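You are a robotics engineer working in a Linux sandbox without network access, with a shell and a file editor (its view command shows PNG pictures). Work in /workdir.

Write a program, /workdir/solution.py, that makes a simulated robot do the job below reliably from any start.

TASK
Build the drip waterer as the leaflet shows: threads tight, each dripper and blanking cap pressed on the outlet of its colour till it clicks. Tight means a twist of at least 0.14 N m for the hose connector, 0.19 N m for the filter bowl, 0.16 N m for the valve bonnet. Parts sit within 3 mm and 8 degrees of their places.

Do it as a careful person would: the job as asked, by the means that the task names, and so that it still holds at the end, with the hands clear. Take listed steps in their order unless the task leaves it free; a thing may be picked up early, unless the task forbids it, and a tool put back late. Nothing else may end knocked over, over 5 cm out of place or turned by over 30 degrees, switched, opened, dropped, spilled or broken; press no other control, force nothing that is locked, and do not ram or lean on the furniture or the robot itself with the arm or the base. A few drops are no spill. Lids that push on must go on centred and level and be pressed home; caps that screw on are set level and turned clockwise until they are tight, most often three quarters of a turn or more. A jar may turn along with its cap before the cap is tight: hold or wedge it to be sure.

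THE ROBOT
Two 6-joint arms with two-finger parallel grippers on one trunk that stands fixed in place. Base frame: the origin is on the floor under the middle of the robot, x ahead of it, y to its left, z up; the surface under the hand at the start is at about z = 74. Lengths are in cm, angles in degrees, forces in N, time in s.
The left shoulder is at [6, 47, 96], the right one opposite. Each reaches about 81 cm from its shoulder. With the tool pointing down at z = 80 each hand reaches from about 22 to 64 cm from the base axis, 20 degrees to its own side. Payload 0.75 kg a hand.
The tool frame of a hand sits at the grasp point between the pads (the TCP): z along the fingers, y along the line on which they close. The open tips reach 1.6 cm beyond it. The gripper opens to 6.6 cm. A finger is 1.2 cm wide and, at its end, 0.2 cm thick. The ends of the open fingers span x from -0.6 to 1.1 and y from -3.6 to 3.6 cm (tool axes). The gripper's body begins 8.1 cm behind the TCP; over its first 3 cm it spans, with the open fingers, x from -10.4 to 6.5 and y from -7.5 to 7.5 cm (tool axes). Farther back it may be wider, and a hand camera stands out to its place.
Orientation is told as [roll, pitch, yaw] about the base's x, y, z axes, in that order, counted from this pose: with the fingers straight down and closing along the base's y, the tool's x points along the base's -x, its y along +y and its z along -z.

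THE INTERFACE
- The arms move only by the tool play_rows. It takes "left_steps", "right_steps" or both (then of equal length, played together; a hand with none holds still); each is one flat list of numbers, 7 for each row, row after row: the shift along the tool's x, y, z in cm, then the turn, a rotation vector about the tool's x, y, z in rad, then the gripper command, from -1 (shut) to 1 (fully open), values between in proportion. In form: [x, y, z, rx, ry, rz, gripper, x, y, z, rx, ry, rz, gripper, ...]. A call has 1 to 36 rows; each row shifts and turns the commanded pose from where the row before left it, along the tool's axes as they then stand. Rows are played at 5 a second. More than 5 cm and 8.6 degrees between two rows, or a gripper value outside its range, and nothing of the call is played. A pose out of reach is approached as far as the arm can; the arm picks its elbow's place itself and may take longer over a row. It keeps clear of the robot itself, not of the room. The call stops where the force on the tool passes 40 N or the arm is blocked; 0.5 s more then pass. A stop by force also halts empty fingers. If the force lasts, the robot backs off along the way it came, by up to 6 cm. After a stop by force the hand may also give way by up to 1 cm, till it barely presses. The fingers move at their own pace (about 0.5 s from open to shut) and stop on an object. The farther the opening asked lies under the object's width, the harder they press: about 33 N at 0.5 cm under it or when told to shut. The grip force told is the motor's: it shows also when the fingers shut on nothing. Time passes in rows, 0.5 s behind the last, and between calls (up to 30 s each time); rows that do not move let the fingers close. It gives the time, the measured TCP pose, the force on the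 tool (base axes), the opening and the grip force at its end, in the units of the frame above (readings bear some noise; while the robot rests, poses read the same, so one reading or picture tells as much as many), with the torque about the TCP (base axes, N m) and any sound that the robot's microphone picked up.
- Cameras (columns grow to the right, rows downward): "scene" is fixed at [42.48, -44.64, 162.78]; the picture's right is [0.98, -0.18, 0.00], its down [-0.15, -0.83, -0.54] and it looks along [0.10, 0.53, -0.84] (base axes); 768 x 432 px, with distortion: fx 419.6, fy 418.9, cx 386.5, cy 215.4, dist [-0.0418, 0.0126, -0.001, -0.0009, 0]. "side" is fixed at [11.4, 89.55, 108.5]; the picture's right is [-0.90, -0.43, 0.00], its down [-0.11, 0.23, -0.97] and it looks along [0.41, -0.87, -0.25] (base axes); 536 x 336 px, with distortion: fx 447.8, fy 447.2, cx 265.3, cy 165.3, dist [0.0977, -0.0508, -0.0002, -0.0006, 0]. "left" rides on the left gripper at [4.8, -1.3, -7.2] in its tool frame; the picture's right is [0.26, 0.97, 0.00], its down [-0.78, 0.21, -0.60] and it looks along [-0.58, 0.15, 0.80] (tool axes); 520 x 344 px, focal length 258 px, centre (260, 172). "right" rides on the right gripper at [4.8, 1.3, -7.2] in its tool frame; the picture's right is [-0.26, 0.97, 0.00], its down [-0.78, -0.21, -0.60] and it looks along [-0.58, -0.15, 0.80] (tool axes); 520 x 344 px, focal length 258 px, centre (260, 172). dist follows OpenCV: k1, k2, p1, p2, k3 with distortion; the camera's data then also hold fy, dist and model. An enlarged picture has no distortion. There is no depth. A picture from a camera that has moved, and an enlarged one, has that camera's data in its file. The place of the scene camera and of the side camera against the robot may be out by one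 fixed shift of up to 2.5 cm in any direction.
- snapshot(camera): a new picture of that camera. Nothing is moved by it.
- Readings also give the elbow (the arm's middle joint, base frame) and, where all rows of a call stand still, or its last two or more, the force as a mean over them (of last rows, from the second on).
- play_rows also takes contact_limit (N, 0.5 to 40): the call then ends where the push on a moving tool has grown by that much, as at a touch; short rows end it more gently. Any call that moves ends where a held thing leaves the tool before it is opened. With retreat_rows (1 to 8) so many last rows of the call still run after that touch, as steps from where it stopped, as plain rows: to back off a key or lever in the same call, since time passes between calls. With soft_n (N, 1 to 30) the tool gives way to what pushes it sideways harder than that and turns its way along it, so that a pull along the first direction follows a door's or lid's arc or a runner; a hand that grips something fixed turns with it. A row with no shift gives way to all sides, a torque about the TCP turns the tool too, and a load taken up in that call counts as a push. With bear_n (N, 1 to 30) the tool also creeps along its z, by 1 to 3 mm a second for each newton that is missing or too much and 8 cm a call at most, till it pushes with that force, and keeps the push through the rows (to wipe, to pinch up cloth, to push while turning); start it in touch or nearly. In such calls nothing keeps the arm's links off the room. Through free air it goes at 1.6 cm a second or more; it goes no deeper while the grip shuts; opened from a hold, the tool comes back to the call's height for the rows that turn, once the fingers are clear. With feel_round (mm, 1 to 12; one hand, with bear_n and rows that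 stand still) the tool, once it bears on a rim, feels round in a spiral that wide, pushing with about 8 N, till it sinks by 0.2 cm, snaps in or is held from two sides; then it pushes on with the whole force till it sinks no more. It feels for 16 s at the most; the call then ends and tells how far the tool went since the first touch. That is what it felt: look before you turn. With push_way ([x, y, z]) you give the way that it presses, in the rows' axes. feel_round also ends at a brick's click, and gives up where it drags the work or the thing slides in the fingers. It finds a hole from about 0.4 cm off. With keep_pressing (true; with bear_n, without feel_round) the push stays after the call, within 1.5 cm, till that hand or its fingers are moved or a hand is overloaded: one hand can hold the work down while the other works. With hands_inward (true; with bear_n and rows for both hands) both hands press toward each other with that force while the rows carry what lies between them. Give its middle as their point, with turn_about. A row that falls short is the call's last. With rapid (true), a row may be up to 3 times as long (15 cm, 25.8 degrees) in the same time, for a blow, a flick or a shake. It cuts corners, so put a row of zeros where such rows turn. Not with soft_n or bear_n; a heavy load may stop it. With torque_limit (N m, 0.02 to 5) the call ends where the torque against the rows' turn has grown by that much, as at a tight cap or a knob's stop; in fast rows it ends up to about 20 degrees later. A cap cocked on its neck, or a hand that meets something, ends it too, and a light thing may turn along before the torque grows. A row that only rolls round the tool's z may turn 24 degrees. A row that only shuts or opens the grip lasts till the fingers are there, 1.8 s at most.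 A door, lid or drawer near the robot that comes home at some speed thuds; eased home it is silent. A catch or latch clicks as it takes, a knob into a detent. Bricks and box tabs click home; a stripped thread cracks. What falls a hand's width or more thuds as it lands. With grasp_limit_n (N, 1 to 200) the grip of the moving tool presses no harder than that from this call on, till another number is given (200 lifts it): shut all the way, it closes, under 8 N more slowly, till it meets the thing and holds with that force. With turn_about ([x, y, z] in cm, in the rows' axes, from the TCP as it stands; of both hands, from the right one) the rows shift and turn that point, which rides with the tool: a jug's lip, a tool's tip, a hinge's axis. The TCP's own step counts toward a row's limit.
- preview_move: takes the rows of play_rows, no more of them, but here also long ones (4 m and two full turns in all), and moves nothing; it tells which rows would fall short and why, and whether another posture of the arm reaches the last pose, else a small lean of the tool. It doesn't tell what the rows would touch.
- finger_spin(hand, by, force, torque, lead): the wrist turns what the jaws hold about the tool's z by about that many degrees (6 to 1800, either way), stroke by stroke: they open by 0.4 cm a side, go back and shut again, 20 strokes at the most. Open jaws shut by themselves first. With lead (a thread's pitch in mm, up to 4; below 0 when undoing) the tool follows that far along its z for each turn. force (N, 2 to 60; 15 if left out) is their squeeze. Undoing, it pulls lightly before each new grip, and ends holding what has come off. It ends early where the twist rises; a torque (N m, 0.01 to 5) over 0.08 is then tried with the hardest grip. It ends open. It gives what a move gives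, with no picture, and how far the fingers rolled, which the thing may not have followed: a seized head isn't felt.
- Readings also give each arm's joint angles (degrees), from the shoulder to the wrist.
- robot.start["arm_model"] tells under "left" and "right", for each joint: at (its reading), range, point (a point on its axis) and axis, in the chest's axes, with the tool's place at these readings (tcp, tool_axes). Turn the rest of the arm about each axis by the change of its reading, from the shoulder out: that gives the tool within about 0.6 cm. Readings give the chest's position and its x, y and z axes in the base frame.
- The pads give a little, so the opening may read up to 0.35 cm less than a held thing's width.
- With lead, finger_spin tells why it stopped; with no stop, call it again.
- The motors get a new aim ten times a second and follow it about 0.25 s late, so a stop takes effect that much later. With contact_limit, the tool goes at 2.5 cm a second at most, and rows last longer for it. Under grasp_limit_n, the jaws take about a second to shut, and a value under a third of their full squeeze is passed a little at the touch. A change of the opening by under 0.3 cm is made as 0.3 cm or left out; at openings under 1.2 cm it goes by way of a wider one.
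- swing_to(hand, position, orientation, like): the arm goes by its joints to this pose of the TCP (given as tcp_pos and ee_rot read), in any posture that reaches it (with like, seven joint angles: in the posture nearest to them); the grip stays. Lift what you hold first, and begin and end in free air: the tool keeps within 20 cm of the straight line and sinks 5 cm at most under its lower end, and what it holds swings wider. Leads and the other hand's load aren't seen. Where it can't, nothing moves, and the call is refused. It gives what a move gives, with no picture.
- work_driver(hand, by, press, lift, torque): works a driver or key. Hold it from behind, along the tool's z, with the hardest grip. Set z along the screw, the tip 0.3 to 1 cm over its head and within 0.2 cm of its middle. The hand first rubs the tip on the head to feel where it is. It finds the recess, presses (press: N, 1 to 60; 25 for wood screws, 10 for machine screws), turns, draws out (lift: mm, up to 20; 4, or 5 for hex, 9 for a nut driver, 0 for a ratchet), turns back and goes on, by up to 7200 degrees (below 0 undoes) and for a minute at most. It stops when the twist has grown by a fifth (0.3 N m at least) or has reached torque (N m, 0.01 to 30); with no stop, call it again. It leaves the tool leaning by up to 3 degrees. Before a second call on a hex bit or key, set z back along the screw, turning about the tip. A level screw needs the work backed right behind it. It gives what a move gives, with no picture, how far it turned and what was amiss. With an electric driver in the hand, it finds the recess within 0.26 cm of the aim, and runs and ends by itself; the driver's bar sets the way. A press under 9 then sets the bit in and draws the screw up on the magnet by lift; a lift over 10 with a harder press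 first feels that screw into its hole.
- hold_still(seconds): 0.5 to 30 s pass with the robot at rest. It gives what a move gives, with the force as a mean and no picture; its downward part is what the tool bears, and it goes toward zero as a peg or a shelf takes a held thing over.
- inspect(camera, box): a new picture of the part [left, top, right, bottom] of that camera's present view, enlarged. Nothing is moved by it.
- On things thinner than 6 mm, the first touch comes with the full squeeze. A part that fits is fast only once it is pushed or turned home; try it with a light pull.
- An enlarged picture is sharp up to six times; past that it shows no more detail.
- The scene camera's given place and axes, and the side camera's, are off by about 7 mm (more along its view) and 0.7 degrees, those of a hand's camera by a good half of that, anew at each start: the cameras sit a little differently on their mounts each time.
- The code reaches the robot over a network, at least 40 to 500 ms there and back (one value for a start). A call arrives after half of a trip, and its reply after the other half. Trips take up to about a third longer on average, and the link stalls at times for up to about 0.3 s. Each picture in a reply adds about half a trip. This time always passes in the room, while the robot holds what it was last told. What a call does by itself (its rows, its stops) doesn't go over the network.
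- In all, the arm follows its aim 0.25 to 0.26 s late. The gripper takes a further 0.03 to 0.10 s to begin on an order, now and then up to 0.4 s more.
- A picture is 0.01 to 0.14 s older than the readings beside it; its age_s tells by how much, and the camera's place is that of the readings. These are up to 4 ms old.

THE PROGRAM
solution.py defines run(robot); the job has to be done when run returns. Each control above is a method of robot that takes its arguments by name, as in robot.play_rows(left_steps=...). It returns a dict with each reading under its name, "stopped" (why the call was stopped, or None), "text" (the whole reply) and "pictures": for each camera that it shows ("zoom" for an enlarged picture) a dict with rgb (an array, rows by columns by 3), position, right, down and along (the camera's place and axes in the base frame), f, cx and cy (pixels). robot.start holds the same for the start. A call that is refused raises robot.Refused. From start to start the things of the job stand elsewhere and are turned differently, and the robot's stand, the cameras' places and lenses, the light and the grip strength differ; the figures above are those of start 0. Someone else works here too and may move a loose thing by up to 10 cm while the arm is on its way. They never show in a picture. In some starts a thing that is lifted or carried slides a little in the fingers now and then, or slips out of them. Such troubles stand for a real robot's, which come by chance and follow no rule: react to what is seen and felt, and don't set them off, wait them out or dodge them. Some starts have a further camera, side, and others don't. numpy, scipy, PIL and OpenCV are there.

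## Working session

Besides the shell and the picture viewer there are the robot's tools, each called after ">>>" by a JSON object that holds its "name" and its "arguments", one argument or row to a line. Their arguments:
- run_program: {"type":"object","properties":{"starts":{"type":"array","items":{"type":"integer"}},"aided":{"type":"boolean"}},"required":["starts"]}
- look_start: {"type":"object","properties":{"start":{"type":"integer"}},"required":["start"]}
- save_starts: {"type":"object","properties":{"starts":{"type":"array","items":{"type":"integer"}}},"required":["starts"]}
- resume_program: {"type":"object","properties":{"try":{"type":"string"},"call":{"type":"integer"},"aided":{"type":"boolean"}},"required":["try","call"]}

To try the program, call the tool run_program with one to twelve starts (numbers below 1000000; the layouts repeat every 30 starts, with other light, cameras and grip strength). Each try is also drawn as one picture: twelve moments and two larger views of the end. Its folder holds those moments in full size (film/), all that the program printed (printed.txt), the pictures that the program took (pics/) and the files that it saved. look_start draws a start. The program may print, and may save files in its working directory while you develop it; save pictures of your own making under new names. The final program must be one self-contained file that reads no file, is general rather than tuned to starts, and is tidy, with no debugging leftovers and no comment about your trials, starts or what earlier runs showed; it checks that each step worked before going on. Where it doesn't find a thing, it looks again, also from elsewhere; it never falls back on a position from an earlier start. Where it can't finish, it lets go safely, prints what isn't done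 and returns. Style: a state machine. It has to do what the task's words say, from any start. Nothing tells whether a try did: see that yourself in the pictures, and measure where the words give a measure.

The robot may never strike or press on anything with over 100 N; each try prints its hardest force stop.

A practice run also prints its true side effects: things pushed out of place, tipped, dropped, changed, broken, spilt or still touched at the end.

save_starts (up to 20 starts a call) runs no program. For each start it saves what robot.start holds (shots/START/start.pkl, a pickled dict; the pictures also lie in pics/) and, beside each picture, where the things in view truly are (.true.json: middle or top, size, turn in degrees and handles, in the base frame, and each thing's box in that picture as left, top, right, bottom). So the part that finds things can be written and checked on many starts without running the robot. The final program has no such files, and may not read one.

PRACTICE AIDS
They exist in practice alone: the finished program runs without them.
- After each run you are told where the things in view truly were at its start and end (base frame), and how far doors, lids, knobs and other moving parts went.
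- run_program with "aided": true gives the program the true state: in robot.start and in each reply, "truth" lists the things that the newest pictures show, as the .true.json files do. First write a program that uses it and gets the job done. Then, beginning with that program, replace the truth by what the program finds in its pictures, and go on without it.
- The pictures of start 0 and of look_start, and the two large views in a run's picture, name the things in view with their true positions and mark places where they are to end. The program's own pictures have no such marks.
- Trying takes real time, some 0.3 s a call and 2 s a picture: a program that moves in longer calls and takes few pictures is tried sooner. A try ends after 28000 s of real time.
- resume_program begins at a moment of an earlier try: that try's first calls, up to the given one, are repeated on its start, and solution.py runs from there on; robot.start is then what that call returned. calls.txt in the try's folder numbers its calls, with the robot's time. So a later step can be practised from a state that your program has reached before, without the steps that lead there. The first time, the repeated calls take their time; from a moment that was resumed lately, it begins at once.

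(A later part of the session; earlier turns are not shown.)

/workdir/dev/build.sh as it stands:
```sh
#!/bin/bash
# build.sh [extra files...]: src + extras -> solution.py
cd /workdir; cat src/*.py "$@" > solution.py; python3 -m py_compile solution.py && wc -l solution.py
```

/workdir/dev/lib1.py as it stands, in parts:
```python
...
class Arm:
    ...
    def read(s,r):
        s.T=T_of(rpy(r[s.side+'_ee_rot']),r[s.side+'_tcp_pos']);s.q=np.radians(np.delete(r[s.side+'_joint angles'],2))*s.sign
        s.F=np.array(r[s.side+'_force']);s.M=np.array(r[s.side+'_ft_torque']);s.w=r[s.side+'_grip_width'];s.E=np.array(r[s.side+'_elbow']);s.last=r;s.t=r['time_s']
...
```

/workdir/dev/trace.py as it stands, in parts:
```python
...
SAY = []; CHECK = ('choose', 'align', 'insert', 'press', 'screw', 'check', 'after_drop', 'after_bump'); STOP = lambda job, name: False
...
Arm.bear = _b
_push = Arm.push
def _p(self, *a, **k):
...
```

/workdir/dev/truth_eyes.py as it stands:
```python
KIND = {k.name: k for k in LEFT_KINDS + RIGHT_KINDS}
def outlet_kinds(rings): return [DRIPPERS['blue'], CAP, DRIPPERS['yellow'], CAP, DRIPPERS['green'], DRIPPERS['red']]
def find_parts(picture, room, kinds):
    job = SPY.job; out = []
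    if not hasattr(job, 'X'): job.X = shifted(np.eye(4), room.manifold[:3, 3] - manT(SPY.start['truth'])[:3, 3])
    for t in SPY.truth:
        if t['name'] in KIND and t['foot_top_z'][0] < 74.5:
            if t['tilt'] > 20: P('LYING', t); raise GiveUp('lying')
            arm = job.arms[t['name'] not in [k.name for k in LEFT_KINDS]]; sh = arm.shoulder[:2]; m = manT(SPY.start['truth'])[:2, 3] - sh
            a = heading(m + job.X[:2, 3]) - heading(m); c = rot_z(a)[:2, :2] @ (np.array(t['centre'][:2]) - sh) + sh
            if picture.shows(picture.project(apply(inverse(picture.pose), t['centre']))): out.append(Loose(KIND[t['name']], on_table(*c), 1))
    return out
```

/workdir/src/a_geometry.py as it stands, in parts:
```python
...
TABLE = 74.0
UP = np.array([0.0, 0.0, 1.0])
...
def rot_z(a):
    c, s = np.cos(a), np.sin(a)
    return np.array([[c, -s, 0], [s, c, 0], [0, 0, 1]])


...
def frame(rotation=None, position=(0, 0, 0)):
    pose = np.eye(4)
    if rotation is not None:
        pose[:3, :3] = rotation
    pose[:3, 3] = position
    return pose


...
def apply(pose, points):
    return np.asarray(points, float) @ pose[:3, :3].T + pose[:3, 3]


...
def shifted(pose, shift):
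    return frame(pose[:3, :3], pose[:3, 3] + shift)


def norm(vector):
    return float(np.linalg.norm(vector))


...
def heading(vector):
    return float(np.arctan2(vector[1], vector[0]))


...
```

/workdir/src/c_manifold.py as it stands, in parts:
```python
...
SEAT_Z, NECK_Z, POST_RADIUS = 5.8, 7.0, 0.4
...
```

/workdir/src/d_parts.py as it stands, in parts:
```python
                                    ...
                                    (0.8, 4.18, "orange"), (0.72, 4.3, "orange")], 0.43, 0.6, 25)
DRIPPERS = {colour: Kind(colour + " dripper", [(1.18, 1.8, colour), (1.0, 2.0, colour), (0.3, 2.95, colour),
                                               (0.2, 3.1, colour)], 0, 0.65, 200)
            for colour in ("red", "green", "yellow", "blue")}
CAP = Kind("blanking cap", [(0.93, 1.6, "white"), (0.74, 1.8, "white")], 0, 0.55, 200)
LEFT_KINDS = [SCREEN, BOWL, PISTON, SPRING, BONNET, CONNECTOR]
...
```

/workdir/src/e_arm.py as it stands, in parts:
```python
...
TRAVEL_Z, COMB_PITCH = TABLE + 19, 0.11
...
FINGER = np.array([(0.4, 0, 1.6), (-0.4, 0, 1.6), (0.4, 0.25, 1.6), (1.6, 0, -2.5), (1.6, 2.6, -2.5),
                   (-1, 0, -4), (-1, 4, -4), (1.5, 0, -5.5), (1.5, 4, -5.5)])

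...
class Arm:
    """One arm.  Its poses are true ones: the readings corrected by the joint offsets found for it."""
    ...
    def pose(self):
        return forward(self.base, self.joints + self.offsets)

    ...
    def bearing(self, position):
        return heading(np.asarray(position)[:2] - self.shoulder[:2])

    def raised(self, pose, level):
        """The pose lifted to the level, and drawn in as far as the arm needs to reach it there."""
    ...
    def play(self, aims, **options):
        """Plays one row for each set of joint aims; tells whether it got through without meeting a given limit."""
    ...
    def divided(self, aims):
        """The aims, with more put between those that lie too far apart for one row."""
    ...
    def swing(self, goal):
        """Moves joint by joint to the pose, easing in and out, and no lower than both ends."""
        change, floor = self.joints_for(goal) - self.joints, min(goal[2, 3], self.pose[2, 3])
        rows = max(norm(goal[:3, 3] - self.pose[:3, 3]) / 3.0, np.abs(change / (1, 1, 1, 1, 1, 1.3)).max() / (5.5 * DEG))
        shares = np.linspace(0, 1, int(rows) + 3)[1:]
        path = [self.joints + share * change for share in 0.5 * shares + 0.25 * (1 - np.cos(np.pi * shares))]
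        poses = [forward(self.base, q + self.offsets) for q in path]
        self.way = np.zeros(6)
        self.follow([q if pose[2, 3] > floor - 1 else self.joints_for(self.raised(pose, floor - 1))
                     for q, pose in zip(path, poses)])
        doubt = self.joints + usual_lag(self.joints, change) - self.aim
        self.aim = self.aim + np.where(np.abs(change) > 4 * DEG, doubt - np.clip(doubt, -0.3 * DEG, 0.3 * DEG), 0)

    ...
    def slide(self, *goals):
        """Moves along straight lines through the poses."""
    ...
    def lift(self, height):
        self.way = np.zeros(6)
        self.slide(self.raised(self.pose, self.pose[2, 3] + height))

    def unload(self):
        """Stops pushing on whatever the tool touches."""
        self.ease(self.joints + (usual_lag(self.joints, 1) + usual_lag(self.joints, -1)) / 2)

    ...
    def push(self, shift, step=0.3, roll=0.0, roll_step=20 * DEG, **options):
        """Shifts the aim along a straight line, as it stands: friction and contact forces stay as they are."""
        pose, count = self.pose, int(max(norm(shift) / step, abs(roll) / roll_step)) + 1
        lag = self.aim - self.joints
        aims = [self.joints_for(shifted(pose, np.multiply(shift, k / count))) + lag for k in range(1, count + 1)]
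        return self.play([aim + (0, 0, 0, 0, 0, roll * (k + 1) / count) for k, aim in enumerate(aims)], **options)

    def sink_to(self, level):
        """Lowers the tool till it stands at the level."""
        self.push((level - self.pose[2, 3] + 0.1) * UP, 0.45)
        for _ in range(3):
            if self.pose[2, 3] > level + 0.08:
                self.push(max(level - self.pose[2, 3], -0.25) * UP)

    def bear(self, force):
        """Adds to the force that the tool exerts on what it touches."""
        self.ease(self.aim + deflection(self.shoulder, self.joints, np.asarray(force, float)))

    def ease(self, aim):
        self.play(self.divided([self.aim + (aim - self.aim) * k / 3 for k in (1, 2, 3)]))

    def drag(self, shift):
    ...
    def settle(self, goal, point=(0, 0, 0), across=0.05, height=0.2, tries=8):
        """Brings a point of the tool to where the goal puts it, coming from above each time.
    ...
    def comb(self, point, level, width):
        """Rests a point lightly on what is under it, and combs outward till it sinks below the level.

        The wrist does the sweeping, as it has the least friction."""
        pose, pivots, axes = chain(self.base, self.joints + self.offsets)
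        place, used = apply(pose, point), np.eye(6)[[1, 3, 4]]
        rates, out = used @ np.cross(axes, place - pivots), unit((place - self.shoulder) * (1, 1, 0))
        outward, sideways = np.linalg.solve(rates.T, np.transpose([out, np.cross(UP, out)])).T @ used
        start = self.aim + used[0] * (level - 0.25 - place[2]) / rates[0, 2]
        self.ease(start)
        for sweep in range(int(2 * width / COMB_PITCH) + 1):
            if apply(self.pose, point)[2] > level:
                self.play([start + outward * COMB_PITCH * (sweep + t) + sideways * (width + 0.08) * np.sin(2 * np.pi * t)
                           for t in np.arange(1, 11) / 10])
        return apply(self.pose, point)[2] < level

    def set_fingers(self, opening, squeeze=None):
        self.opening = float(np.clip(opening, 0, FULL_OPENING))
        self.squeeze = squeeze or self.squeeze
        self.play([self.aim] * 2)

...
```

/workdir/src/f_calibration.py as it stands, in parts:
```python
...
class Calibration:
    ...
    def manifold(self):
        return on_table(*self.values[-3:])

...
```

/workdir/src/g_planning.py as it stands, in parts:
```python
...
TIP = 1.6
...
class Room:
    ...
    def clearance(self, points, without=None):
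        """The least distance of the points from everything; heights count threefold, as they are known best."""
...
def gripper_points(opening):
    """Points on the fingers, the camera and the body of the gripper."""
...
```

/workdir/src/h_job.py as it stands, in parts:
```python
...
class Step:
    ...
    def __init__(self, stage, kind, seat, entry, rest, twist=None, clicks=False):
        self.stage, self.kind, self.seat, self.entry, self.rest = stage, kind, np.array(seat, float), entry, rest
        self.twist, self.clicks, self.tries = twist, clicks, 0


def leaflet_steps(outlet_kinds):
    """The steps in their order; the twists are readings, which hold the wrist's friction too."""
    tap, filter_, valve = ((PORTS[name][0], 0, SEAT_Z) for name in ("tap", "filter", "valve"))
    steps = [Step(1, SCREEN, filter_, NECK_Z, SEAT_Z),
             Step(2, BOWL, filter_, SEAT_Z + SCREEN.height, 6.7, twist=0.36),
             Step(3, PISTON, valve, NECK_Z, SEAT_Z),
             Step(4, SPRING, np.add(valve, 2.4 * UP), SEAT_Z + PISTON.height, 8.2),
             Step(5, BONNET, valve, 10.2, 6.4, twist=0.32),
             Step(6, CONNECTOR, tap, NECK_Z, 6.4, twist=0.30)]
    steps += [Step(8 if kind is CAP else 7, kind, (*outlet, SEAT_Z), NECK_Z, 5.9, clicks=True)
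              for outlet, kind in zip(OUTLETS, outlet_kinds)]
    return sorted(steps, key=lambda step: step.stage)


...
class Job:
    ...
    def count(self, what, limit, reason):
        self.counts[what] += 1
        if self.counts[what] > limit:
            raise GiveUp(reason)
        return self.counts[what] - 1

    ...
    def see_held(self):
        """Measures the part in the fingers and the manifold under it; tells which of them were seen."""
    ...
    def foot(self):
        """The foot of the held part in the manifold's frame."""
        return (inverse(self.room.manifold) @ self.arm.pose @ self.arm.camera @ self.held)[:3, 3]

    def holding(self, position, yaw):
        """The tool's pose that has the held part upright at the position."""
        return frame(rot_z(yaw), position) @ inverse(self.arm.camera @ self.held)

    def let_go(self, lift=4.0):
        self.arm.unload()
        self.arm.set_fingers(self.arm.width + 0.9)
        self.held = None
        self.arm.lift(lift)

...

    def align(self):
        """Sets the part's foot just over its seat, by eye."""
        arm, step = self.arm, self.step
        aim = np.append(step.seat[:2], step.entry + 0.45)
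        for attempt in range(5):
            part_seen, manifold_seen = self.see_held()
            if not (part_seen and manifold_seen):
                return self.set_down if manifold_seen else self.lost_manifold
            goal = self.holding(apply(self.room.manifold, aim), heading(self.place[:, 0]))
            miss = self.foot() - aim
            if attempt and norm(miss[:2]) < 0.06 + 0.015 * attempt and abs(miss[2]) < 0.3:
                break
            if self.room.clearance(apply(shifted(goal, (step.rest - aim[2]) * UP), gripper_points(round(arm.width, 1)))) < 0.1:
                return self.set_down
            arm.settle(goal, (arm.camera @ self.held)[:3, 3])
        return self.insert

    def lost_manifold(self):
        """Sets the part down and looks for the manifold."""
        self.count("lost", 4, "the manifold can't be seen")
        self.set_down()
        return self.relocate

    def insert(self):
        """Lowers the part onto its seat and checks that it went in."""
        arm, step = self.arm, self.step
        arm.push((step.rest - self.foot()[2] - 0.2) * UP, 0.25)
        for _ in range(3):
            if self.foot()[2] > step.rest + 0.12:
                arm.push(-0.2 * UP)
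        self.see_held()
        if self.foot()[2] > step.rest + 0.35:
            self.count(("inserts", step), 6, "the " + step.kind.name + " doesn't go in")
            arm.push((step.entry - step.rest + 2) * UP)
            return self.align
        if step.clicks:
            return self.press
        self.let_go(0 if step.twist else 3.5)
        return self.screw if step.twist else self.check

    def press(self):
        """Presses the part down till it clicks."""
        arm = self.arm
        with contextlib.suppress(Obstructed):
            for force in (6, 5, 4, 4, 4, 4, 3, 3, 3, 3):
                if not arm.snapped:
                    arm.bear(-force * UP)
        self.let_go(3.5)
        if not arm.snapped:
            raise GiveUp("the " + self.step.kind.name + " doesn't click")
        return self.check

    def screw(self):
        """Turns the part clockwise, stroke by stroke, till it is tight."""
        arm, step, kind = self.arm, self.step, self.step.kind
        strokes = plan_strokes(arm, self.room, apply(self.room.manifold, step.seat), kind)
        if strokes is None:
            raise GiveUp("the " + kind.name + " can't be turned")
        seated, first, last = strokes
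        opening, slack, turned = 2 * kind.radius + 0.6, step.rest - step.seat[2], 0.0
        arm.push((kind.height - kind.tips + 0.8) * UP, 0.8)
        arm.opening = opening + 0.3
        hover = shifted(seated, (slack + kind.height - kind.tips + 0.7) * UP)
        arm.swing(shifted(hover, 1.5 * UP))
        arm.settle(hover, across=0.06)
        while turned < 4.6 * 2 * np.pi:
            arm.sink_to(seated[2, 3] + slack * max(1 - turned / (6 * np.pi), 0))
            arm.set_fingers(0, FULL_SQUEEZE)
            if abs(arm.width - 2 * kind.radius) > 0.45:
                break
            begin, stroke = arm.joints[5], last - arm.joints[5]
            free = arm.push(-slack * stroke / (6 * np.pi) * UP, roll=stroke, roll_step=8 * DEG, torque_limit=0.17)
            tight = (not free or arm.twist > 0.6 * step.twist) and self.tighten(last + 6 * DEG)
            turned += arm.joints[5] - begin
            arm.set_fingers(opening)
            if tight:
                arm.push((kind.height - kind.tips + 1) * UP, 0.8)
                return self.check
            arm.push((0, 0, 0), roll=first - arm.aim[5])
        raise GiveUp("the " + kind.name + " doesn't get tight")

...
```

View /workdir/tmp/a.png

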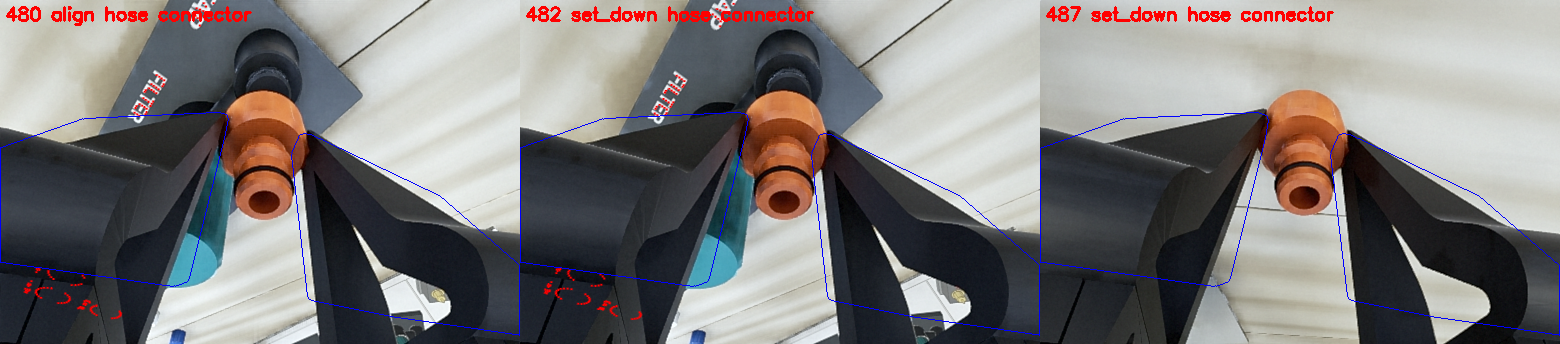

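```bash
cd /workdir && python3 - <<'E'
import re
def sub(f,a,b,n=1):
    s=open(f).read(); assert s.count(a)>=1,(f,a); open(f,'w').write(s.replace(a,b) if n==0 else s.replace(a,b,n))
sub('src/e_arm.py','(-1, 0, -4), (-1, 4, -4), (1.5, 0, -5.5), (1.5, 4, -5.5)])','(-1, 0, -4), (-1, 4, -4), (1.5, 0, -5.5), (1.5, 4, -5.5), (-3, 0, -7.5), (-3, 4, -7.5)])')
sub('src/d_parts.py','[(1.18, 1.8, colour), (1.0, 2.0, colour)','[(1.22, 1.8, colour), (1.04, 2.0, colour)')
sub('src/d_parts.py','[(0.93, 1.6, "white"), (0.74, 1.8, "white")]','[(0.98, 1.6, "white"), (0.78, 1.8, "white")]')
sub('src/e_arm.py','''        self.way = np.zeros(6)
        self.slide(self.raised(self.pose, self.pose[2, 3] + height))
''','''        goal, self.way = self.raised(self.pose, self.pose[2, 3] + height), np.zeros(6)
        self.slide(goal)
        for _ in range(3):
            if self.pose[2, 3] < goal[2, 3] - 0.3:
                self.push((goal - self.pose)[:3, 3], 0.5)
''')
sub('src/e_arm.py','''    def ease(self, aim):
        self.play(self.divided([self.aim + (aim - self.aim) * k / 3 for k in (1, 2, 3)]))
''','''    def ease(self, aim):
        self.play(self.divided([self.aim + (aim - self.aim) * share for share in (0.35, 0.7, 1, 1, 1)]))
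''')
s=open('src/h_job.py').read()
a=s.index('    def align(self):');b=s.index('    def lost_manifold')
s=s[:a]+'''    def align(self):
        """Sets the part's foot just over its seat, by eye; a snug part starts where the combing begins."""
        arm, step = self.arm, self.step
        outward = self.room.manifold[:3, :3].T @ rot_z(arm.bearing(arm.pose[:3, 3]))[:, 0]
        aim = np.append(step.seat[:2], step.entry + 0.3) - 0.8 * step.combing * outward
        for attempt in range(5):
            part_seen, manifold_seen = self.see_held()
            if not (part_seen and manifold_seen):
                return self.set_down if manifold_seen else self.lost_manifold
            goal = self.holding(apply(self.room.manifold, aim), heading(self.place[:, 0]))
            miss = self.foot() - aim
            if attempt and norm(miss[:2]) < 0.08 + 0.015 * attempt and abs(miss[2]) < 0.3:
                break
            if self.room.clearance(apply(shifted(goal, (step.rest - aim[2]) * UP), gripper_points(round(arm.width, 1)))) < 0.1:
                return self.set_down
            arm.settle(goal, (arm.camera @ self.held)[:3, 3], across=0.07, tries=5)
        return self.insert

'''+s[b:]
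a=s.index('    def insert(self):');b=s.index('    def screw')
s=s[:a]+'''    def insert(self):
        """Lowers the part lightly onto its seat and checks that it went in."""
        arm, step = self.arm, self.step
        arm.snapped = False
        if arm.comb((arm.camera @ self.held)[:3, 3], TABLE + step.entry - 0.45, step.combing):
            arm.sink_to(arm.pose[2, 3] + step.rest - self.foot()[2])
        self.see_held()
        if self.foot()[2] > step.rest + 0.35 and not arm.snapped:
            tries = self.count(("inserts", step), 8, "the " + step.kind.name + " doesn't go in")
            step.combing = min(0.24 + 0.04 * tries, 0.36)
            arm.lift(step.entry + 1.2 - self.foot()[2])
            return self.align
        self.let_go(step.kind.height - step.kind.tips + 1)
        return self.press if step.clicks else self.screw if step.twist else self.check

    def press(self):
        """Presses the part down with the finger tips till it clicks."""
        arm, step, kind = self.arm, self.step, self.step.kind
        if arm.snapped:
            return self.check
        self.count(("presses", step), 4, "the " + kind.name + " doesn't click")
        seat = apply(self.room.manifold, step.seat)
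        touch = frame(rot_z(heading(self.place[:, 0])), seat) @ shifted(self.grip, (kind.levels[2] - kind.tips) * UP)
        hover = shifted(touch, (kind.height - kind.levels[2] + 0.7) * UP)
        arm.set_fingers(0 if kind is CAP else 1.2, 10)
        arm.settle(hover, (0, 0, TIP), across=0.1, tries=5)
        with contextlib.suppress(Dropped, Obstructed):
            arm.sink_to(touch[2, 3])
            for _ in range(10):
                if not arm.snapped and arm.force[2] < 33:
                    arm.bear(-4.5 * UP + np.clip(0.3 * arm.force, -3, 3) * (1, 1, 0))
            if not arm.snapped:
                arm.bear(-12 * UP)
        arm.unload()
        arm.lift(hover[2, 3] + 0.8 - arm.pose[2, 3])
        return self.check if arm.snapped else self.press

'''+s[b:]
s=s.replace('''        arm.push((kind.height - kind.tips + 0.8) * UP, 0.8)
        arm.opening = opening + 0.3''','''        arm.opening = opening + 0.3''')
s=s.replace('''                arm.push((kind.height - kind.tips + 1) * UP, 0.8)
                return self.check''','''                arm.lift(kind.height - kind.tips + 1)
                return self.check''')
s=s.replace('''        self.twist, self.clicks, self.tries = twist, clicks, 0''','''        self.twist, self.clicks, self.combing = twist, clicks, 0.24 if clicks else 0.0''')
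s=s.replace('NECK_Z, 5.9, clicks=True','NECK_Z, 5.85, clicks=True')
open('src/h_job.py','w').write(s)
sub('src/e_arm.py','''        for sweep in range(int(2 * width / COMB_PITCH) + 1):''','''        for sweep in range(int(np.ceil(2 * width / COMB_PITCH))):''')
sub('src/e_arm.py','''        start = self.aim + used[0] * (level - 0.25 - place[2]) / rates[0, 2]
        self.ease(start)
''','''        start = self.aim + used[0] * (level - 0.25 - place[2]) / rates[0, 2]
        self.ease(start)
''')
E
sed -n '/def comb/,/return apply/p' src/e_arm.py; cat tmp/tries.py | head -30; grep -h "press" runs/023_start26/trace.txt | head
```

```text
    def comb(self, point, level, width):
        """Rests a point lightly on what is under it, and combs outward till it sinks below the level.

        The wrist does the sweeping, as it has the least friction."""
        pose, pivots, axes = chain(self.base, self.joints + self.offsets)
        place, used = apply(pose, point), np.eye(6)[[1, 3, 4]]
        rates, out = used @ np.cross(axes, place - pivots), unit((place - self.shoulder) * (1, 1, 0))
        outward, sideways = np.linalg.solve(rates.T, np.transpose([out, np.cross(UP, out)])).T @ used
        start = self.aim + used[0] * (level - 0.25 - place[2]) / rates[0, 2]
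        self.ease(start)
        for sweep in range(int(np.ceil(2 * width / COMB_PITCH))):
            if apply(self.pose, point)[2] > level:
                self.play([start + outward * COMB_PITCH * (sweep + t) + sideways * (width + 0.08) * np.sin(2 * np.pi * t)
                           for t in np.arange(1, 11) / 10])
        return apply(self.pose, point)[2] < level
exec(open('/workdir/dev/load.py').read())
for run in sys.argv[1:]:
    log=getlog(run);last=None
    for e in log:
        if e['kind']=='note' and e['tag']=='try':
            R=rot_z(heading(e['M'][:,0])-e['yaw']);f=e['f']@R.T;g=R@e['g']
            print(run[9:],e['k'][:4],'t%2d'%e['tilt'],'%5.2f %5.2f %4.2f |'%tuple(f[0]),' '.join('%4d/%2d'%(100*x[2],F[2]) for x,F in zip(f[1:],e['F'][1:])).ljust(48),'IN' if e['ok'] else '  ','%5.2f %5.2f'%tuple(f[-1][:2]),'seen %5.2f %5.2f %5.2f'%tuple(g),'p %.1f %.1f'%(e['H'][0,2]/DEG,e['H2'][0,2]/DEG))
 379 240 press > check  F12/14 F16/20 F14/6 F18/15 F19/20*
 501 317 press > check  F12/7 F17/12 F19/20 F20/9 F20/17*
 627 397 press > check  F14/1 F19/5 F21/18*
 761 476 press > check  F15/14 F13/6*
 876 549 !! press blanking cap GiveUp the blanking cap doesn't click
```

```bash
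cd /workdir && cat > dev/sub.py <<'E'
def sub(f,a,b,n=1):
    s=open(f).read(); assert s.count(a)>=1,(f,a); open(f,'w').write(s.replace(a,b) if n==0 else s.replace(a,b,n))
def between(f,a,b,new):
    s=open(f).read(); i=s.index(a); j=s.index(b,i+1) if b else len(s); open(f,'w').write(s[:i]+new+s[j:])
E
python3 - <<'E'
exec(open('dev/sub.py').read())
J='src/h_job.py'
sub(J,'''        if arm.comb((arm.camera @ self.held)[:3, 3], TABLE + step.entry - 0.45, step.combing):
            arm.sink_to(arm.pose[2, 3] + step.rest - self.foot()[2])
''','''        if step.combing:
            arm.comb((arm.camera @ self.held)[:3, 3], TABLE + step.entry - 0.27, step.combing)
        else:
            arm.sink_to(arm.pose[2, 3] + step.entry - 0.5 - self.foot()[2])
        if self.foot()[2] < step.entry - 0.27:
            arm.sink_to(arm.pose[2, 3] + step.rest - self.foot()[2])
''')
sub(J,'(*outlet, SEAT_Z), NECK_Z, 5.85, clicks=True','(*outlet, SEAT_Z), 6.8, 5.8, clicks=True')
sub(J,'step.entry + 0.3) - 0.8 * step.combing * outward','step.entry + 0.4) - 0.75 * step.combing * outward')
sub('src/e_arm.py','''                           for t in np.arange(1, 11) / 10])
        return apply(self.pose, point)[2] < level
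''','''                           for t in np.arange(1, 11) / 10])
''')
sub('dev/trace.py',"_push = Arm.push","""_comb = Arm.comb
def _c(self, point, level, width):
    n = SPY.count; f0 = SPY.job.foot() - SPY.job.step.seat; _comb(self, point, level, width); f1 = SPY.job.foot() - SPY.job.step.seat
    R = rot_z(heading(SPY.job.room.manifold[:, 0]) - self.bearing(self.pose[:3, 3])); SAY.append('comb%d %s>%s' % (SPY.count - n - 1, R @ f0, R @ f1))
Arm.comb = _c
_push = Arm.push""")
E
dev/build.sh dev/harness.py dev/truth_eyes.py dev/trace.py
```

```text
1827 solution.py
```

>>> {"name": "run_program", "arguments": {
  "starts": [0,1,3,4,6,7,9,10],
  "aided": true
}}

```text
start 0: the program ran to its end; ended at 1771 s after 944 calls; force stops 3, the hardest at 42 N; side effects: none; picture: runs/024_start0/film.png
truly, at the start (base frame, cm): drip manifold middle [60.4, 11.3, 77.5], turned -96.0 degrees; filter screen middle [62.0, 33.5, 76.6], turned -111.0 degrees; valve piston middle [45.7, 31.0, 75.7], turned -78.0 degrees; valve spring middle [50.6, 36.2, 75.0], turned -69.0 degrees; filter bowl middle [41.0, 45.9, 77.1], turned -83.0 degrees; valve bonnet middle [52.0, 49.7, 76.5], turned -107.0 degrees; hose connector middle [44.6, 23.3, 76.1], turned -101.0 degrees; blue dripper middle [63.7, -18.1, 75.5], turned -71.0 degrees; yellow dripper middle [51.2, -18.2, 75.5], turned -73.0 degrees; green dripper middle [55.8, -21.7, 75.5], turned -75.0 degrees; red dripper middle [42.8, -10.5, 75.5], turned -81.0 degrees; blanking cap middle [57.9, -16.1, 74.9], turned -102.0 degrees; blanking cap middle [61.0, -30.0, 74.9], turned -56.0 degrees
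truly, at the end (base frame, cm): drip manifold middle [45.5, 8.8, 77.5], turned -86.0 degrees; filter screen middle [44.9, 16.8, 82.4], turned -135.0 degrees; valve piston middle [45.5, 10.0, 81.5], turned -98.0 degrees; valve spring middle [45.5, 10.0, 83.2], turned -99.0 degrees; filter bowl middle [45.0, 16.8, 82.9], turned -126.0 degrees; valve bonnet middle [45.5, 10.0, 82.4], turned -160.0 degrees; hose connector middle [44.5, 23.6, 82.0], turned -126.0 degrees; blue dripper middle [48.5, 4.0, 81.4], turned -39.0 degrees; yellow dripper middle [49.2, -5.2, 81.4], turned -59.0 degrees; green dripper middle [43.7, -0.9, 81.4], turned -23.0 degrees; red dripper middle [44.0, -5.5, 81.4], turned -81.0 degrees; blanking cap middle [43.3, 3.6, 80.7], turned -78.0 degrees; blanking cap middle [48.8, -0.6, 80.7], turned -7.0 degrees
left: 0 {'states': 112, 'surveys': 1, 'moves': 2, 'approaches': 14, 'pulls': 1}

start 1: the program ran to its end; ended at 1337 s after 791 calls; force stops 0; side effects: none; picture: runs/024_start1/film.png
truly, at the start (base frame, cm): drip manifold middle [53.2, 12.4, 77.5], turned -106.0 degrees; filter screen middle [60.9, 34.6, 76.6], turned -76.0 degrees; valve piston middle [70.0, 36.2, 75.7], turned -57.0 degrees; valve spring middle [55.8, 43.5, 75.0], turned -94.0 degrees; filter bowl middle [39.8, 48.7, 77.1], turned -71.0 degrees; valve bonnet middle [72.2, 49.7, 76.5], turned -107.0 degrees; hose connector middle [37.9, 29.4, 76.1], turned -77.0 degrees; blue dripper middle [62.4, -9.5, 75.5], turned -127.0 degrees; yellow dripper middle [53.9, -9.7, 75.5], turned -115.0 degrees; green dripper middle [64.0, -28.8, 75.5], turned -102.0 degrees; red dripper middle [48.3, -14.6, 75.5], turned -57.0 degrees; blanking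 cap middle [52.6, -15.8, 74.9], turned -101.0 degrees; blanking cap middle [50.9, -22.4, 74.9], turned -69.0 degrees
truly, at the end (base frame, cm): drip manifold middle [45.1, 10.0, 77.5], turned -100.0 degrees; filter screen middle [46.5, 17.8, 82.4], turned -17.0 degrees; valve piston middle [45.2, 11.2, 81.5], turned -67.0 degrees; valve spring middle [45.2, 11.2, 83.2], turned -130.0 degrees; filter bowl middle [46.5, 17.9, 82.9], turned -116.0 degrees; valve bonnet middle [45.3, 11.2, 82.4], turned 173.0 degrees; hose connector middle [47.7, 24.6, 82.0], turned -120.0 degrees; blue dripper middle [46.7, 4.7, 81.4], turned -113.0 degrees; yellow dripper middle [45.1, -4.4, 81.4], turned -105.0 degrees; green dripper middle [40.8, 1.1, 81.4], turned -45.0 degrees; red dripper middle [40.0, -3.5, 81.4], turned -22.0 degrees; blanking cap middle [41.6, 5.6, 80.7], turned -78.0 degrees; blanking cap middle [45.9, 0.1, 80.7], turned -48.0 degrees
left: 0 {'states': 106, 'surveys': 1, 'pulls': 1, 'approaches': 13}

start 3: the program ran to its end; ended at 1290 s after 764 calls; force stops 4, the hardest at 44 N; side effects: none; picture: runs/024_start3/film.png
truly, at the start (base frame, cm): drip manifold middle [56.7, 12.3, 77.5], turned -96.0 degrees; filter screen middle [40.2, 42.4, 76.6], turned -118.0 degrees; valve piston middle [68.0, 37.3, 75.7], turned -112.0 degrees; valve spring middle [48.8, 44.8, 75.0], turned -68.0 degrees; filter bowl middle [44.8, 51.8, 77.1], turned -88.0 degrees; valve bonnet middle [67.0, 54.0, 76.5], turned -77.0 degrees; hose connector middle [40.5, 31.0, 76.1], turned -114.0 degrees; blue dripper middle [54.8, -9.5, 75.5], turned -103.0 degrees; yellow dripper middle [58.9, -19.8, 75.5], turned -92.0 degrees;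 green dripper middle [45.6, -24.3, 75.5], turned -78.0 degrees; red dripper middle [41.9, -9.9, 75.5], turned -88.0 degrees; blanking cap middle [51.9, -18.1, 74.9], turned -70.0 degrees; blanking cap middle [62.7, -29.8, 74.9], turned -106.0 degrees
truly, at the end (base frame, cm): drip manifold middle [40.3, 12.2, 77.5], turned -84.0 degrees; filter screen middle [39.4, 20.1, 82.4], turned -146.0 degrees; valve piston middle [40.1, 13.5, 81.5], turned -116.0 degrees; valve spring middle [40.1, 13.5, 83.2], turned -109.0 degrees; filter bowl middle [39.4, 20.2, 82.9], turned -137.0 degrees; valve bonnet middle [40.1, 13.4, 82.4], turned -125.0 degrees; hose connector middle [38.7, 27.0, 82.0], turned -143.0 degrees; blue dripper middle [43.4, 7.5, 81.4], turned -80.0 degrees; yellow dripper middle [44.4, -1.6, 81.5], turned -36.0 degrees; green dripper middle [38.7, 2.4, 81.4], turned -48.0 degrees; red dripper middle [39.2, -2.2, 81.4], turned -101.0 degrees; blanking cap middle [51.9, -18.1, 74.9], turned -70.0 degrees; blanking cap middle [62.7, -29.8, 74.9], turned -106.0 degrees
760 !! press yellow dripper GiveUp the yellow dripper doesn't click
Not finished: the yellow dripper doesn't click. Not done: yellow dripper, blanking cap, blanking cap.
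left: 3 {'states': 90, 'surveys': 1, 'moves': 1, 'approaches': 11, 'pulls': 1}

start 4: the program ran to its end; ended at 821 s after 464 calls; force stops 0; side effects: none; picture: runs/024_start4/film.png
truly, at the start (base frame, cm): drip manifold middle [59.9, 9.1, 77.5], turned -74.0 degrees; filter screen middle [62.4, 46.7, 76.6], turned -93.0 degrees; valve piston middle [56.1, 38.1, 75.7], turned -85.0 degrees; valve spring middle [46.0, 38.5, 75.0], turned -56.0 degrees; filter bowl middle [41.8, 47.8, 77.1], turned -120.0 degrees; valve bonnet middle [55.8, 53.3, 76.5], turned -102.0 degrees; hose connector middle [56.4, 32.2, 76.1], turned -80.0 degrees; blue dripper middle [50.7, -19.0, 75.5], turned -91.0 degrees; yellow dripper middle [41.2, -16.7, 75.5], turned -83.0 degrees; green dripper middle [49.7, -29.5, 75.5], turned -108.0 degrees; red dripper middle [45.6, -11.6, 75.5], turned -89.0 degrees; blanking cap middle [50.6, -14.4, 74.9], turned -102.0 degrees; blanking cap middle [67.0, -28.0, 74.9], turned -95.0 degrees
truly, at the end (base frame, cm): drip manifold middle [44.6, 6.4, 77.5], turned -61.0 degrees; filter screen middle [40.6, 13.3, 82.4], turned -145.0 degrees; valve piston middle [44.0, 7.5, 81.5], turned -80.0 degrees; valve spring middle [43.1, 8.7, 82.9], turned 130.0 degrees; filter bowl middle [40.6, 13.4, 82.9], turned -174.0 degrees; valve bonnet middle [43.5, 8.3, 82.8], turned -82.0 degrees; hose connector middle [56.4, 32.2, 76.1], turned -80.0 degrees; blue dripper middle [50.7, -19.0, 75.5], turned -91.0 degrees; yellow dripper middle [41.2, -16.7, 75.5], turned -83.0 degrees; green dripper middle [49.7, -29.5, 75.5], turned -108.0 degrees; red dripper middle [35.1, -8.4, 75.5], turned -78.0 degrees; blanking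 cap middle [50.6, -14.4, 74.9], turned -102.0 degrees; blanking cap middle [67.0, -28.0, 74.9], turned -95.0 degrees
460 !! screw valve bonnet GiveUp the valve bonnet doesn't get tight
Not finished: the valve bonnet doesn't get tight. Not done: valve bonnet, hose connector, blue dripper, yellow dripper, green dripper, red dripper, blanking cap, blanking cap.
left: 8 {'states': 56, 'surveys': 1, 'moves': 1, 'approaches': 7, 'pulls': 2, 'lost': 1}

start 6: the program ran to its end; ended at 1113 s after 709 calls; force stops 4, the hardest at 44 N; side effects: none; picture: runs/024_start6/film.png
truly, at the start (base frame, cm): drip manifold middle [54.8, 10.4, 77.5], turned -86.0 degrees; filter screen middle [46.6, 32.1, 76.6], turned -102.0 degrees; valve piston middle [59.2, 34.4, 75.7], turned -91.0 degrees; valve spring middle [53.7, 37.3, 75.0], turned -83.0 degrees; filter bowl middle [42.7, 45.9, 77.1], turned -111.0 degrees; valve bonnet middle [62.6, 43.1, 76.5], turned -83.0 degrees; hose connector middle [40.8, 24.7, 76.1], turned -61.0 degrees; blue dripper middle [58.6, -26.0, 75.5], turned -122.0 degrees; yellow dripper middle [41.6, -14.1, 75.5], turned -73.0 degrees; green dripper middle [50.6, -33.0, 75.5], turned -65.0 degrees; red dripper middle [53.2, -17.7, 75.5], turned -81.0 degrees; blanking cap middle [60.1, -12.1, 74.9], turned -113.0 degrees; blanking cap middle [60.7, -18.7, 74.9], turned -58.0 degrees
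truly, at the end (base frame, cm): drip manifold middle [45.1, 7.7, 77.5], turned -78.0 degrees; filter screen middle [43.4, 15.5, 82.4], turned -118.0 degrees; valve spring middle [44.8, 8.8, 83.2], turned -114.0 degrees; filter bowl middle [43.4, 15.5, 82.9], turned -137.0 degrees; valve bonnet middle [44.9, 8.9, 82.4], turned -143.0 degrees; hose connector middle [42.0, 22.2, 82.0], turned -81.0 degrees; blue dripper middle [48.8, 3.4, 81.4], turned -74.0 degrees; yellow dripper middle [41.6, -14.1, 75.5], turned -73.0 degrees; green dripper middle [44.7, -2.3, 81.5], turned -35.0 degrees; red dripper middle [53.2, -17.7, 75.5], turned -81.0 degrees; blanking cap middle [60.1, -12.1, 74.9], turned -113.0 degrees; blanking cap middle [60.7, -18.7, 74.9], turned -58.0 degrees
705 !! press green dripper GiveUp the green dripper doesn't click
Not finished: the green dripper doesn't click. Not done: yellow dripper, green dripper, red dripper, blanking cap, blanking cap.
left: 5 {'states': 79, 'surveys': 1, 'moves': 1, 'approaches': 10, 'pulls': 1}

start 7: the program ran to its end; ended at 1721 s after 1085 calls; force stops 1, the hardest at 42 N; side effects: dw shut2 is still touched; picture: runs/024_start7/film.png
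truly, at the start (base frame, cm): drip manifold middle [59.4, 11.0, 77.5], turned -85.0 degrees; filter screen middle [47.9, 38.2, 76.6], turned -81.0 degrees; valve piston middle [69.2, 33.4, 75.7], turned -81.0 degrees; valve spring middle [62.6, 41.4, 75.0], turned -111.0 degrees; filter bowl middle [38.8, 49.5, 77.1], turned -53.0 degrees; valve bonnet middle [46.2, 53.9, 76.5], turned -65.0 degrees; hose connector middle [57.8, 32.7, 76.1], turned -87.0 degrees; blue dripper middle [71.7, -16.4, 75.5], turned -59.0 degrees; yellow dripper middle [41.4, -8.7, 75.5], turned -74.0 degrees; green dripper middle [61.8, -26.9, 75.5], turned -92.0 degrees; red dripper middle [62.3, -20.0, 75.5], turned -111.0 degrees; blanking cap middle [49.5, -14.1, 74.9], turned -74.0 degrees; blanking cap middle [52.7, -23.4, 74.9], turned -122.0 degrees
truly, at the end (base frame, cm): drip manifold middle [45.0, 6.0, 77.5], turned -76.0 degrees; filter screen middle [43.0, 13.7, 82.4], turned -108.0 degrees; valve piston middle [44.6, 7.1, 81.5], turned -97.0 degrees; valve spring middle [44.6, 7.1, 83.2], turned -155.0 degrees; filter bowl middle [43.0, 13.8, 82.9], turned -107.0 degrees; valve bonnet middle [44.7, 7.2, 82.4], turned -130.0 degrees; hose connector middle [41.3, 20.4, 82.0], turned -128.0 degrees; blue dripper middle [71.7, -16.4, 75.5], turned -59.0 degrees; yellow dripper middle [51.0, -7.1, 81.4], turned -78.0 degrees; green dripper middle [44.8, -3.9, 81.4], turned -41.0 degrees; red dripper middle [45.9, -8.4, 81.4], turned -75.0 degrees; blanking cap middle [49.5, -14.1, 74.9], turned -74.0 degrees; blanking cap middle [49.6, -24.5, 75.1], turned -117.0 degrees
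1083 !! set_down blanking cap GiveUp there is no room to set down the blanking cap
Not finished: there is no room to set down the blanking cap. Not done: blue dripper, blanking cap, blanking cap.
1085 !! set_down blanking cap GiveUp there is no room to set down the blanking cap
left: 3 {'states': 130, 'surveys': 1, 'moves': 11, 'approaches': 22, 'pulls': 1}

start 9: the program ran to its end; ended at 1324 s after 864 calls; force stops 0; side effects: none; picture: runs/024_start9/film.png
truly, at the start (base frame, cm): drip manifold middle [51.3, 7.6, 77.5], turned -111.0 degrees; filter screen middle [48.9, 31.0, 76.6], turned -80.0 degrees; valve piston middle [58.5, 29.2, 75.7], turned -64.0 degrees; valve spring middle [54.8, 34.6, 75.0], turned -84.0 degrees; filter bowl middle [53.1, 50.0, 77.1], turned -111.0 degrees; valve bonnet middle [66.2, 42.4, 76.5], turned -99.0 degrees; hose connector middle [63.5, 31.5, 76.1], turned -83.0 degrees; blue dripper middle [62.1, -23.6, 75.5], turned -94.0 degrees; yellow dripper middle [40.0, -14.9, 75.5], turned -67.0 degrees; green dripper middle [52.2, -17.4, 75.5], turned -126.0 degrees; red dripper middle [42.1, -20.8, 75.5], turned -99.0 degrees; blanking cap middle [59.7, -19.5, 74.9], turned -84.0 degrees; blanking cap middle [57.6, -35.7, 74.9], turned -106.0 degrees
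truly, at the end (base frame, cm): drip manifold middle [46.6, 8.9, 77.5], turned -103.0 degrees; filter screen middle [48.5, 16.8, 82.4], turned -92.0 degrees; valve piston middle [46.9, 10.1, 81.5], turned -87.0 degrees; valve spring middle [46.9, 10.1, 83.2], turned -109.0 degrees; filter bowl middle [48.5, 16.7, 82.9], turned -141.0 degrees; valve bonnet middle [46.9, 10.1, 82.4], turned -178.0 degrees; hose connector middle [50.1, 23.3, 82.0], turned -118.0 degrees; blue dripper middle [48.0, 3.5, 81.4], turned -63.0 degrees; yellow dripper middle [45.9, -5.5, 81.4], turned -58.0 degrees; green dripper middle [41.9, 0.2, 81.4], turned -110.0 degrees; red dripper middle [40.8, -4.3, 81.4], turned -83.0 degrees; blanking cap middle [42.9, 4.7, 80.7], turned -56.0 degrees; blanking cap middle [46.9, -1.0, 80.7], turned -73.0 degrees
left: 0 {'states': 101, 'surveys': 1, 'pulls': 1, 'approaches': 12}

start 10: the program ran to its end; ended at 1520 s after 904 calls; force stops 6, the hardest at 41 N; side effects: none; picture: runs/024_start10/film.png
truly, at the start (base frame, cm): drip manifold middle [57.0, 9.7, 77.5], turned -102.0 degrees; filter screen middle [51.1, 41.0, 76.6], turned -79.0 degrees; valve piston middle [55.4, 35.1, 75.7], turned -60.0 degrees; valve spring middle [49.9, 30.8, 75.0], turned -95.0 degrees; filter bowl middle [42.5, 54.3, 77.1], turned -124.0 degrees; valve bonnet middle [56.1, 54.7, 76.5], turned -55.0 degrees; hose connector middle [44.3, 32.7, 76.1], turned -57.0 degrees; blue dripper middle [62.6, -12.8, 75.5], turned -100.0 degrees; yellow dripper middle [45.6, -11.9, 75.5], turned -64.0 degrees; green dripper middle [44.4, -24.3, 75.5], turned -85.0 degrees; red dripper middle [50.4, -22.0, 75.5], turned -77.0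 degrees; blanking cap middle [55.3, -16.2, 74.9], turned -72.0 degrees; blanking cap middle [54.8, -35.7, 74.9], turned -56.0 degrees
truly, at the end (base frame, cm): drip manifold middle [45.3, 9.8, 77.5], turned -93.0 degrees; filter screen middle [45.8, 17.7, 82.4], turned -110.0 degrees; valve piston middle [45.4, 11.1, 81.5], turned -85.0 degrees; valve spring middle [45.5, 11.0, 83.2], turned -110.0 degrees; filter bowl middle [45.7, 17.8, 82.9], turned -167.0 degrees; valve bonnet middle [45.4, 11.0, 82.4], turned -113.0 degrees; hose connector middle [46.1, 24.6, 82.0], turned -120.0 degrees; blue dripper middle [47.7, 4.7, 81.4], turned -72.0 degrees; yellow dripper middle [47.2, -4.5, 81.4], turned -65.0 degrees; green dripper middle [42.3, 0.4, 81.4], turned -59.0 degrees; red dripper middle [42.0, -4.2, 81.4], turned -55.0 degrees; blanking cap middle [47.5, 0.1, 80.8], turned -40.0 degrees; blanking cap middle [42.5, 5.0, 80.7], turned -13.0 degrees
900 !! press blanking cap GiveUp the blanking cap doesn't click
Not finished: the blanking cap doesn't click. Not done: blanking cap.
left: 1 {'states': 108, 'surveys': 2, 'pulls': 1, 'approaches': 13}
```

```bash
cd /workdir; grep -h "^.\{9\}press" runs/024_*/trace.txt | cut -c1-170
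```

```text
1183 628 press > press  set1:0.03 F12/9 F12/7 F20/16 F19/1 F26/3 F31/21 F31/6 F4/4
1211 644 press > press  set3:0.08 F7/15 F13/1 F17/2 F24/13 F29/19 F33/17 F4/2
1233 656 press > check  set2:0.08 F10/4 F16/8 F20/14 F15/8*
1326 706 press > check  set2:0.06 F12/6 F13/6*
1426 761 press > check  set2:0.10 F6/14 F14/9 F18/10*
1517 810 press > check  set2:0.06 F12/8 F15/13*
1639 874 press > press  set3:0.11 F9/8 F15/2 F20/16 F23/8 F28/12 F30/1 F30/7 F5/6
1661 886 press > check  set4:0.03 F8/10 F13/3*
1760 939 press > check  set3:0.04 F11/8 F12/1*
 901 528 press > check  set3:0.07 F15/6 F19/10 F17/5*
 984 577 press > check  set3:0.06 F15/8 F22/9*
1081 635 press > check  set4:0.06 F19/6 F21/3 F19/15 F27/4*
1161 684 press > check  set2:0.09 F17/2 F15/8*
1241 732 press > check  set3:0.04 F18/6 F19/10*
1328 786 press > check  set1:0.01 F13/2 F17/7 F20/3 F18/14*
 971 574 press > check  set3:0.05 F16/4 F15/9 F17/8*
1047 620 press > check  set2:0.06 F9/5 F13/2 F20/9 F22/14 F24/7*
1130 670 press > check  set2:0.07 F14/6 F14/4 F18/2 F20/12*
1209 718 press > check  set2:0.03 F10/1 F15/0 F20/10 F20/4*
1294 770 press > press  set2:0.10 F6/18 F17/15 F21/12 F20/9 F19/14 F0/15
1323 788 press > press  set4:0.07 F14/5 F14/3 F20/2 F25/19 F22/16 F31/4 F-1/15
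1342 799 press > check  set3:0.06 F14/12 F12/9 F13/8*
1440 856 press > press  set2:0.06 F6/12 F13/2 F15/11 F24/21 F25/5 F32/11 F4/5
1463 871 press > press  set2:0.09 F12/3 F16/11 F18/3 F19/3 F22/7 F23/9 F3/6
1485 884 press > press  set2:0.05 F14/12 F17/8 F20/8 F18/8 F28/1 F23/14 F0/14
1511 900 press > press  set3:0.05 F9/6 F17/8 F15/8 F21/1 F27/13 F33/18 F3/7
 955 564 press > check  set5:0.04 F6/18 F13/23*
1038 613 press > check  set3:0.05 F13/10 F14/7*
1114 660 press > check  set2:0.03 F4/11 F15/14 F19/12 F21/8 F22/5 F29/13*
1199 711 press > press  set3:0.10 F9/0 F16/11 F14/13 F23/15 F20/6 F23/2 F1/7
1227 727 press > press  set3:0.08 F12/4 F11/12 F18/10 F23/13 F25/0 F30/5 F28/6 F2/5
1256 744 press > press  set3:0.12 F11/7 F11/9 F18/8 F22/6 F22/5 F30/18 F32/6 F37/7 F4/5
1281 760 press > press  set2:0.06 F13/11 F15/2 F16/12 F23/5 F27/11 F29/5 F30/6 F4/6
 955 608 press > check  set2:0.11 F14/4 F14/6 F21/7 F20/6*
1034 660 press > press  set1:0.09 F6/11 F11/2 F19/12 F24/12 F24/1 F32/15 F35/15 F1/7
1058 675 press > press  set3:0.06 F6/10 F13/0 F14/2 F22/8 F25/8 F31/10 F2/6
1079 689 press > press  set2:0.03 F11/1 F17/5 F15/9 F22/2 F24/2 F31/13 F1/8
1105 705 press > press  set3:0.12 F7/13 F15/4 F20/14 F20/0 F26/5 F28/1 F30/3 F1/6
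1142 700 press > press  set3:0.09 F11/5 F17/3 F20/3 F25/8 F29/7 F31/3 F37/14 F4/2
1161 712 press > check  set2:0.04 F13/4 F15/2 F20/5 F19/5*
1228 756 press > check  set2:0.11 F14/14*
1308 806 press > check  set4:0.11 F14/1 F16/5*
 897 585 press > check  set2:0.08 F11/11*
 991 645 press > check  set5:0.10 F14/4 F17/5 F21/9*
1066 696 press > check  set2:0.10 F15/10 F16/1 F17/14 F23/1*
1141 747 press > check  set3:0.04 F15/5 F19/5*
1236 808 press > check  set5:0.14 F16/6 F18/2 F19/7*
1315 859 press > check  set2:0.05 F13/9 F18/13*
```

```bash
cd /workdir && for s in 0 1 3 7 9 10; do echo S$s; grep -h "comb" runs/024_start$s/trace.txt | sed -E 's/ +/ /g; s/inhand.*F \[[^]]*\]//' | cut -c1-150; done
```

```text
S0
1155 613 insert > press comb3 [-0.17 -0. 1.27]>[-0.09 -0. 0.66] s0.85 m70/74
1308 697 insert > press comb3 [-0.2 0.02 1.53]>[-0.01 -0.03 0.7 ] s0.87 m104/121
1405 750 insert > press comb2 [-0.18 -0.04 1.32]>[-0.09 -0.02 0.45] s0.82 m30/30
1498 800 insert > press comb3 [-0.2 0.05 1.29]>[-0.07 -0.02 0.72] s0.84 m56/68
1608 858 insert > press comb4 [-0.2 0.08 1.38]>[-0.06 -0.01 0.66] s0.81 m116/156
1740 928 insert > press comb5 [-0.2 -0.08 1.46]>[-0.06 -0.02 0.72] s0.88 m91/105
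S1
 879 515 insert > press comb3 [-0.2 -0.01 1.29]>[-0.07 0.01 0.71] s0.86 m75/90
 963 565 insert > press comb4 [-0.16 -0.04 1.3 ]>[-0.03 -0. 0.64] s0.83 m82/84
1055 620 insert > press comb4 [-0.27 -0.07 1.32]>[ 0.02 -0.02 0.5 ] s0.85 m47/47
1143 673 insert > press comb3 [-0.16 -0.06 1.38]>[ 0.01 -0.02 0.64] s0.90 m45/61
1222 720 insert > press comb5 [-0.19 -0.07 1.53]>[ 0.03 -0.04 0.57] s0.87 m64/66
1308 773 insert > press comb3 [-0.14 -0.02 1.44]>[ 0.03 -0.01 0.7 ] s0.93 m54/72
S3
 930 551 insert > press comb2 [-0.16 -0.07 1.56]>[-0.09 -0.05 0.67] s0.83 m46/49
1019 602 insert > press comb4 [-0.18 -0.04 1.35]>[-0.01 -0.04 0.52] s0.81 m84/96
1092 648 insert > press comb2 [-0.19 0.05 1.26]>[-0.13 0. 0.72] s0.90 m53/54
1172 696 insert > press comb2 [-0.12 0.04 1.59]>[-0.1 -0.02 0.68] s0.89 m23/27
S7
1113 682 insert > press comb2 [-0.12 0.04 1.31]>[-0.08 -0.04 0.72] s0.76 m117/130
1214 748 insert > press comb3 [-0.17 -0.03 1.27]>[-0.03 -0.05 0.71] s0.88 m43/47
1285 793 insert > press comb2 [-0.19 0.06 1.49]>[-0.05 -0.05 0.69] s0.86 m49/57
S9
 881 574 insert > press comb3 [-0.15 0.08 1.48]>[ 0.02 -0.09 0.68] s0.93 m96/100
 965 630 insert > press comb5 [-0.16 0.01 1.2 ]>[ 0.03 -0.11 0.68] s0.87 m68/85
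1046 683 insert > press comb3 [-0.2 0.05 1.53]>[ 0.01 -0.07 0.55] s0.80 m45/46
1120 734 insert > press comb3 [-0.19 -0.03 1.35]>[-0.04 -0.03 0.58] s0.83 m43/57
1211 793 insert > press comb3 [-0.19 0.09 1.44]>[ 0.02 -0.1 0.59] s0.90 m64/67
1299 848 insert > press comb5 [-0.27 0.03 1.27]>[ 0.01 -0.06 0.5 ] s0.90 m59/67
S10
 948 561 insert > press comb4 [-0.13 -0.05 1.44]>[ 0.05 -0.01 0.55] s0.84 m87/104
1027 609 insert > press comb3 [-0.23 -0.08 1.38]>[-0.02 -0.01 0.59] s0.85 m106/111
1109 658 insert > press comb3 [-0.16 -0.08 1.47]>[-0.02 0.02 0.62] s0.85 m49/50
1189 707 insert > press comb3 [-0.14 -0.06 1.5 ]>[ 0.02 -0.04 0.7 ] s0.91 m38/45
1271 756 insert > press comb3 [-0.24 -0.04 1.43]>[0.02 0.01 0.66] s0.93 m73/78
1417 843 insert > press comb4 [-0.15 -0.04 1.43]>[0.02 0.03 0.63] s0.93 m70/78
```

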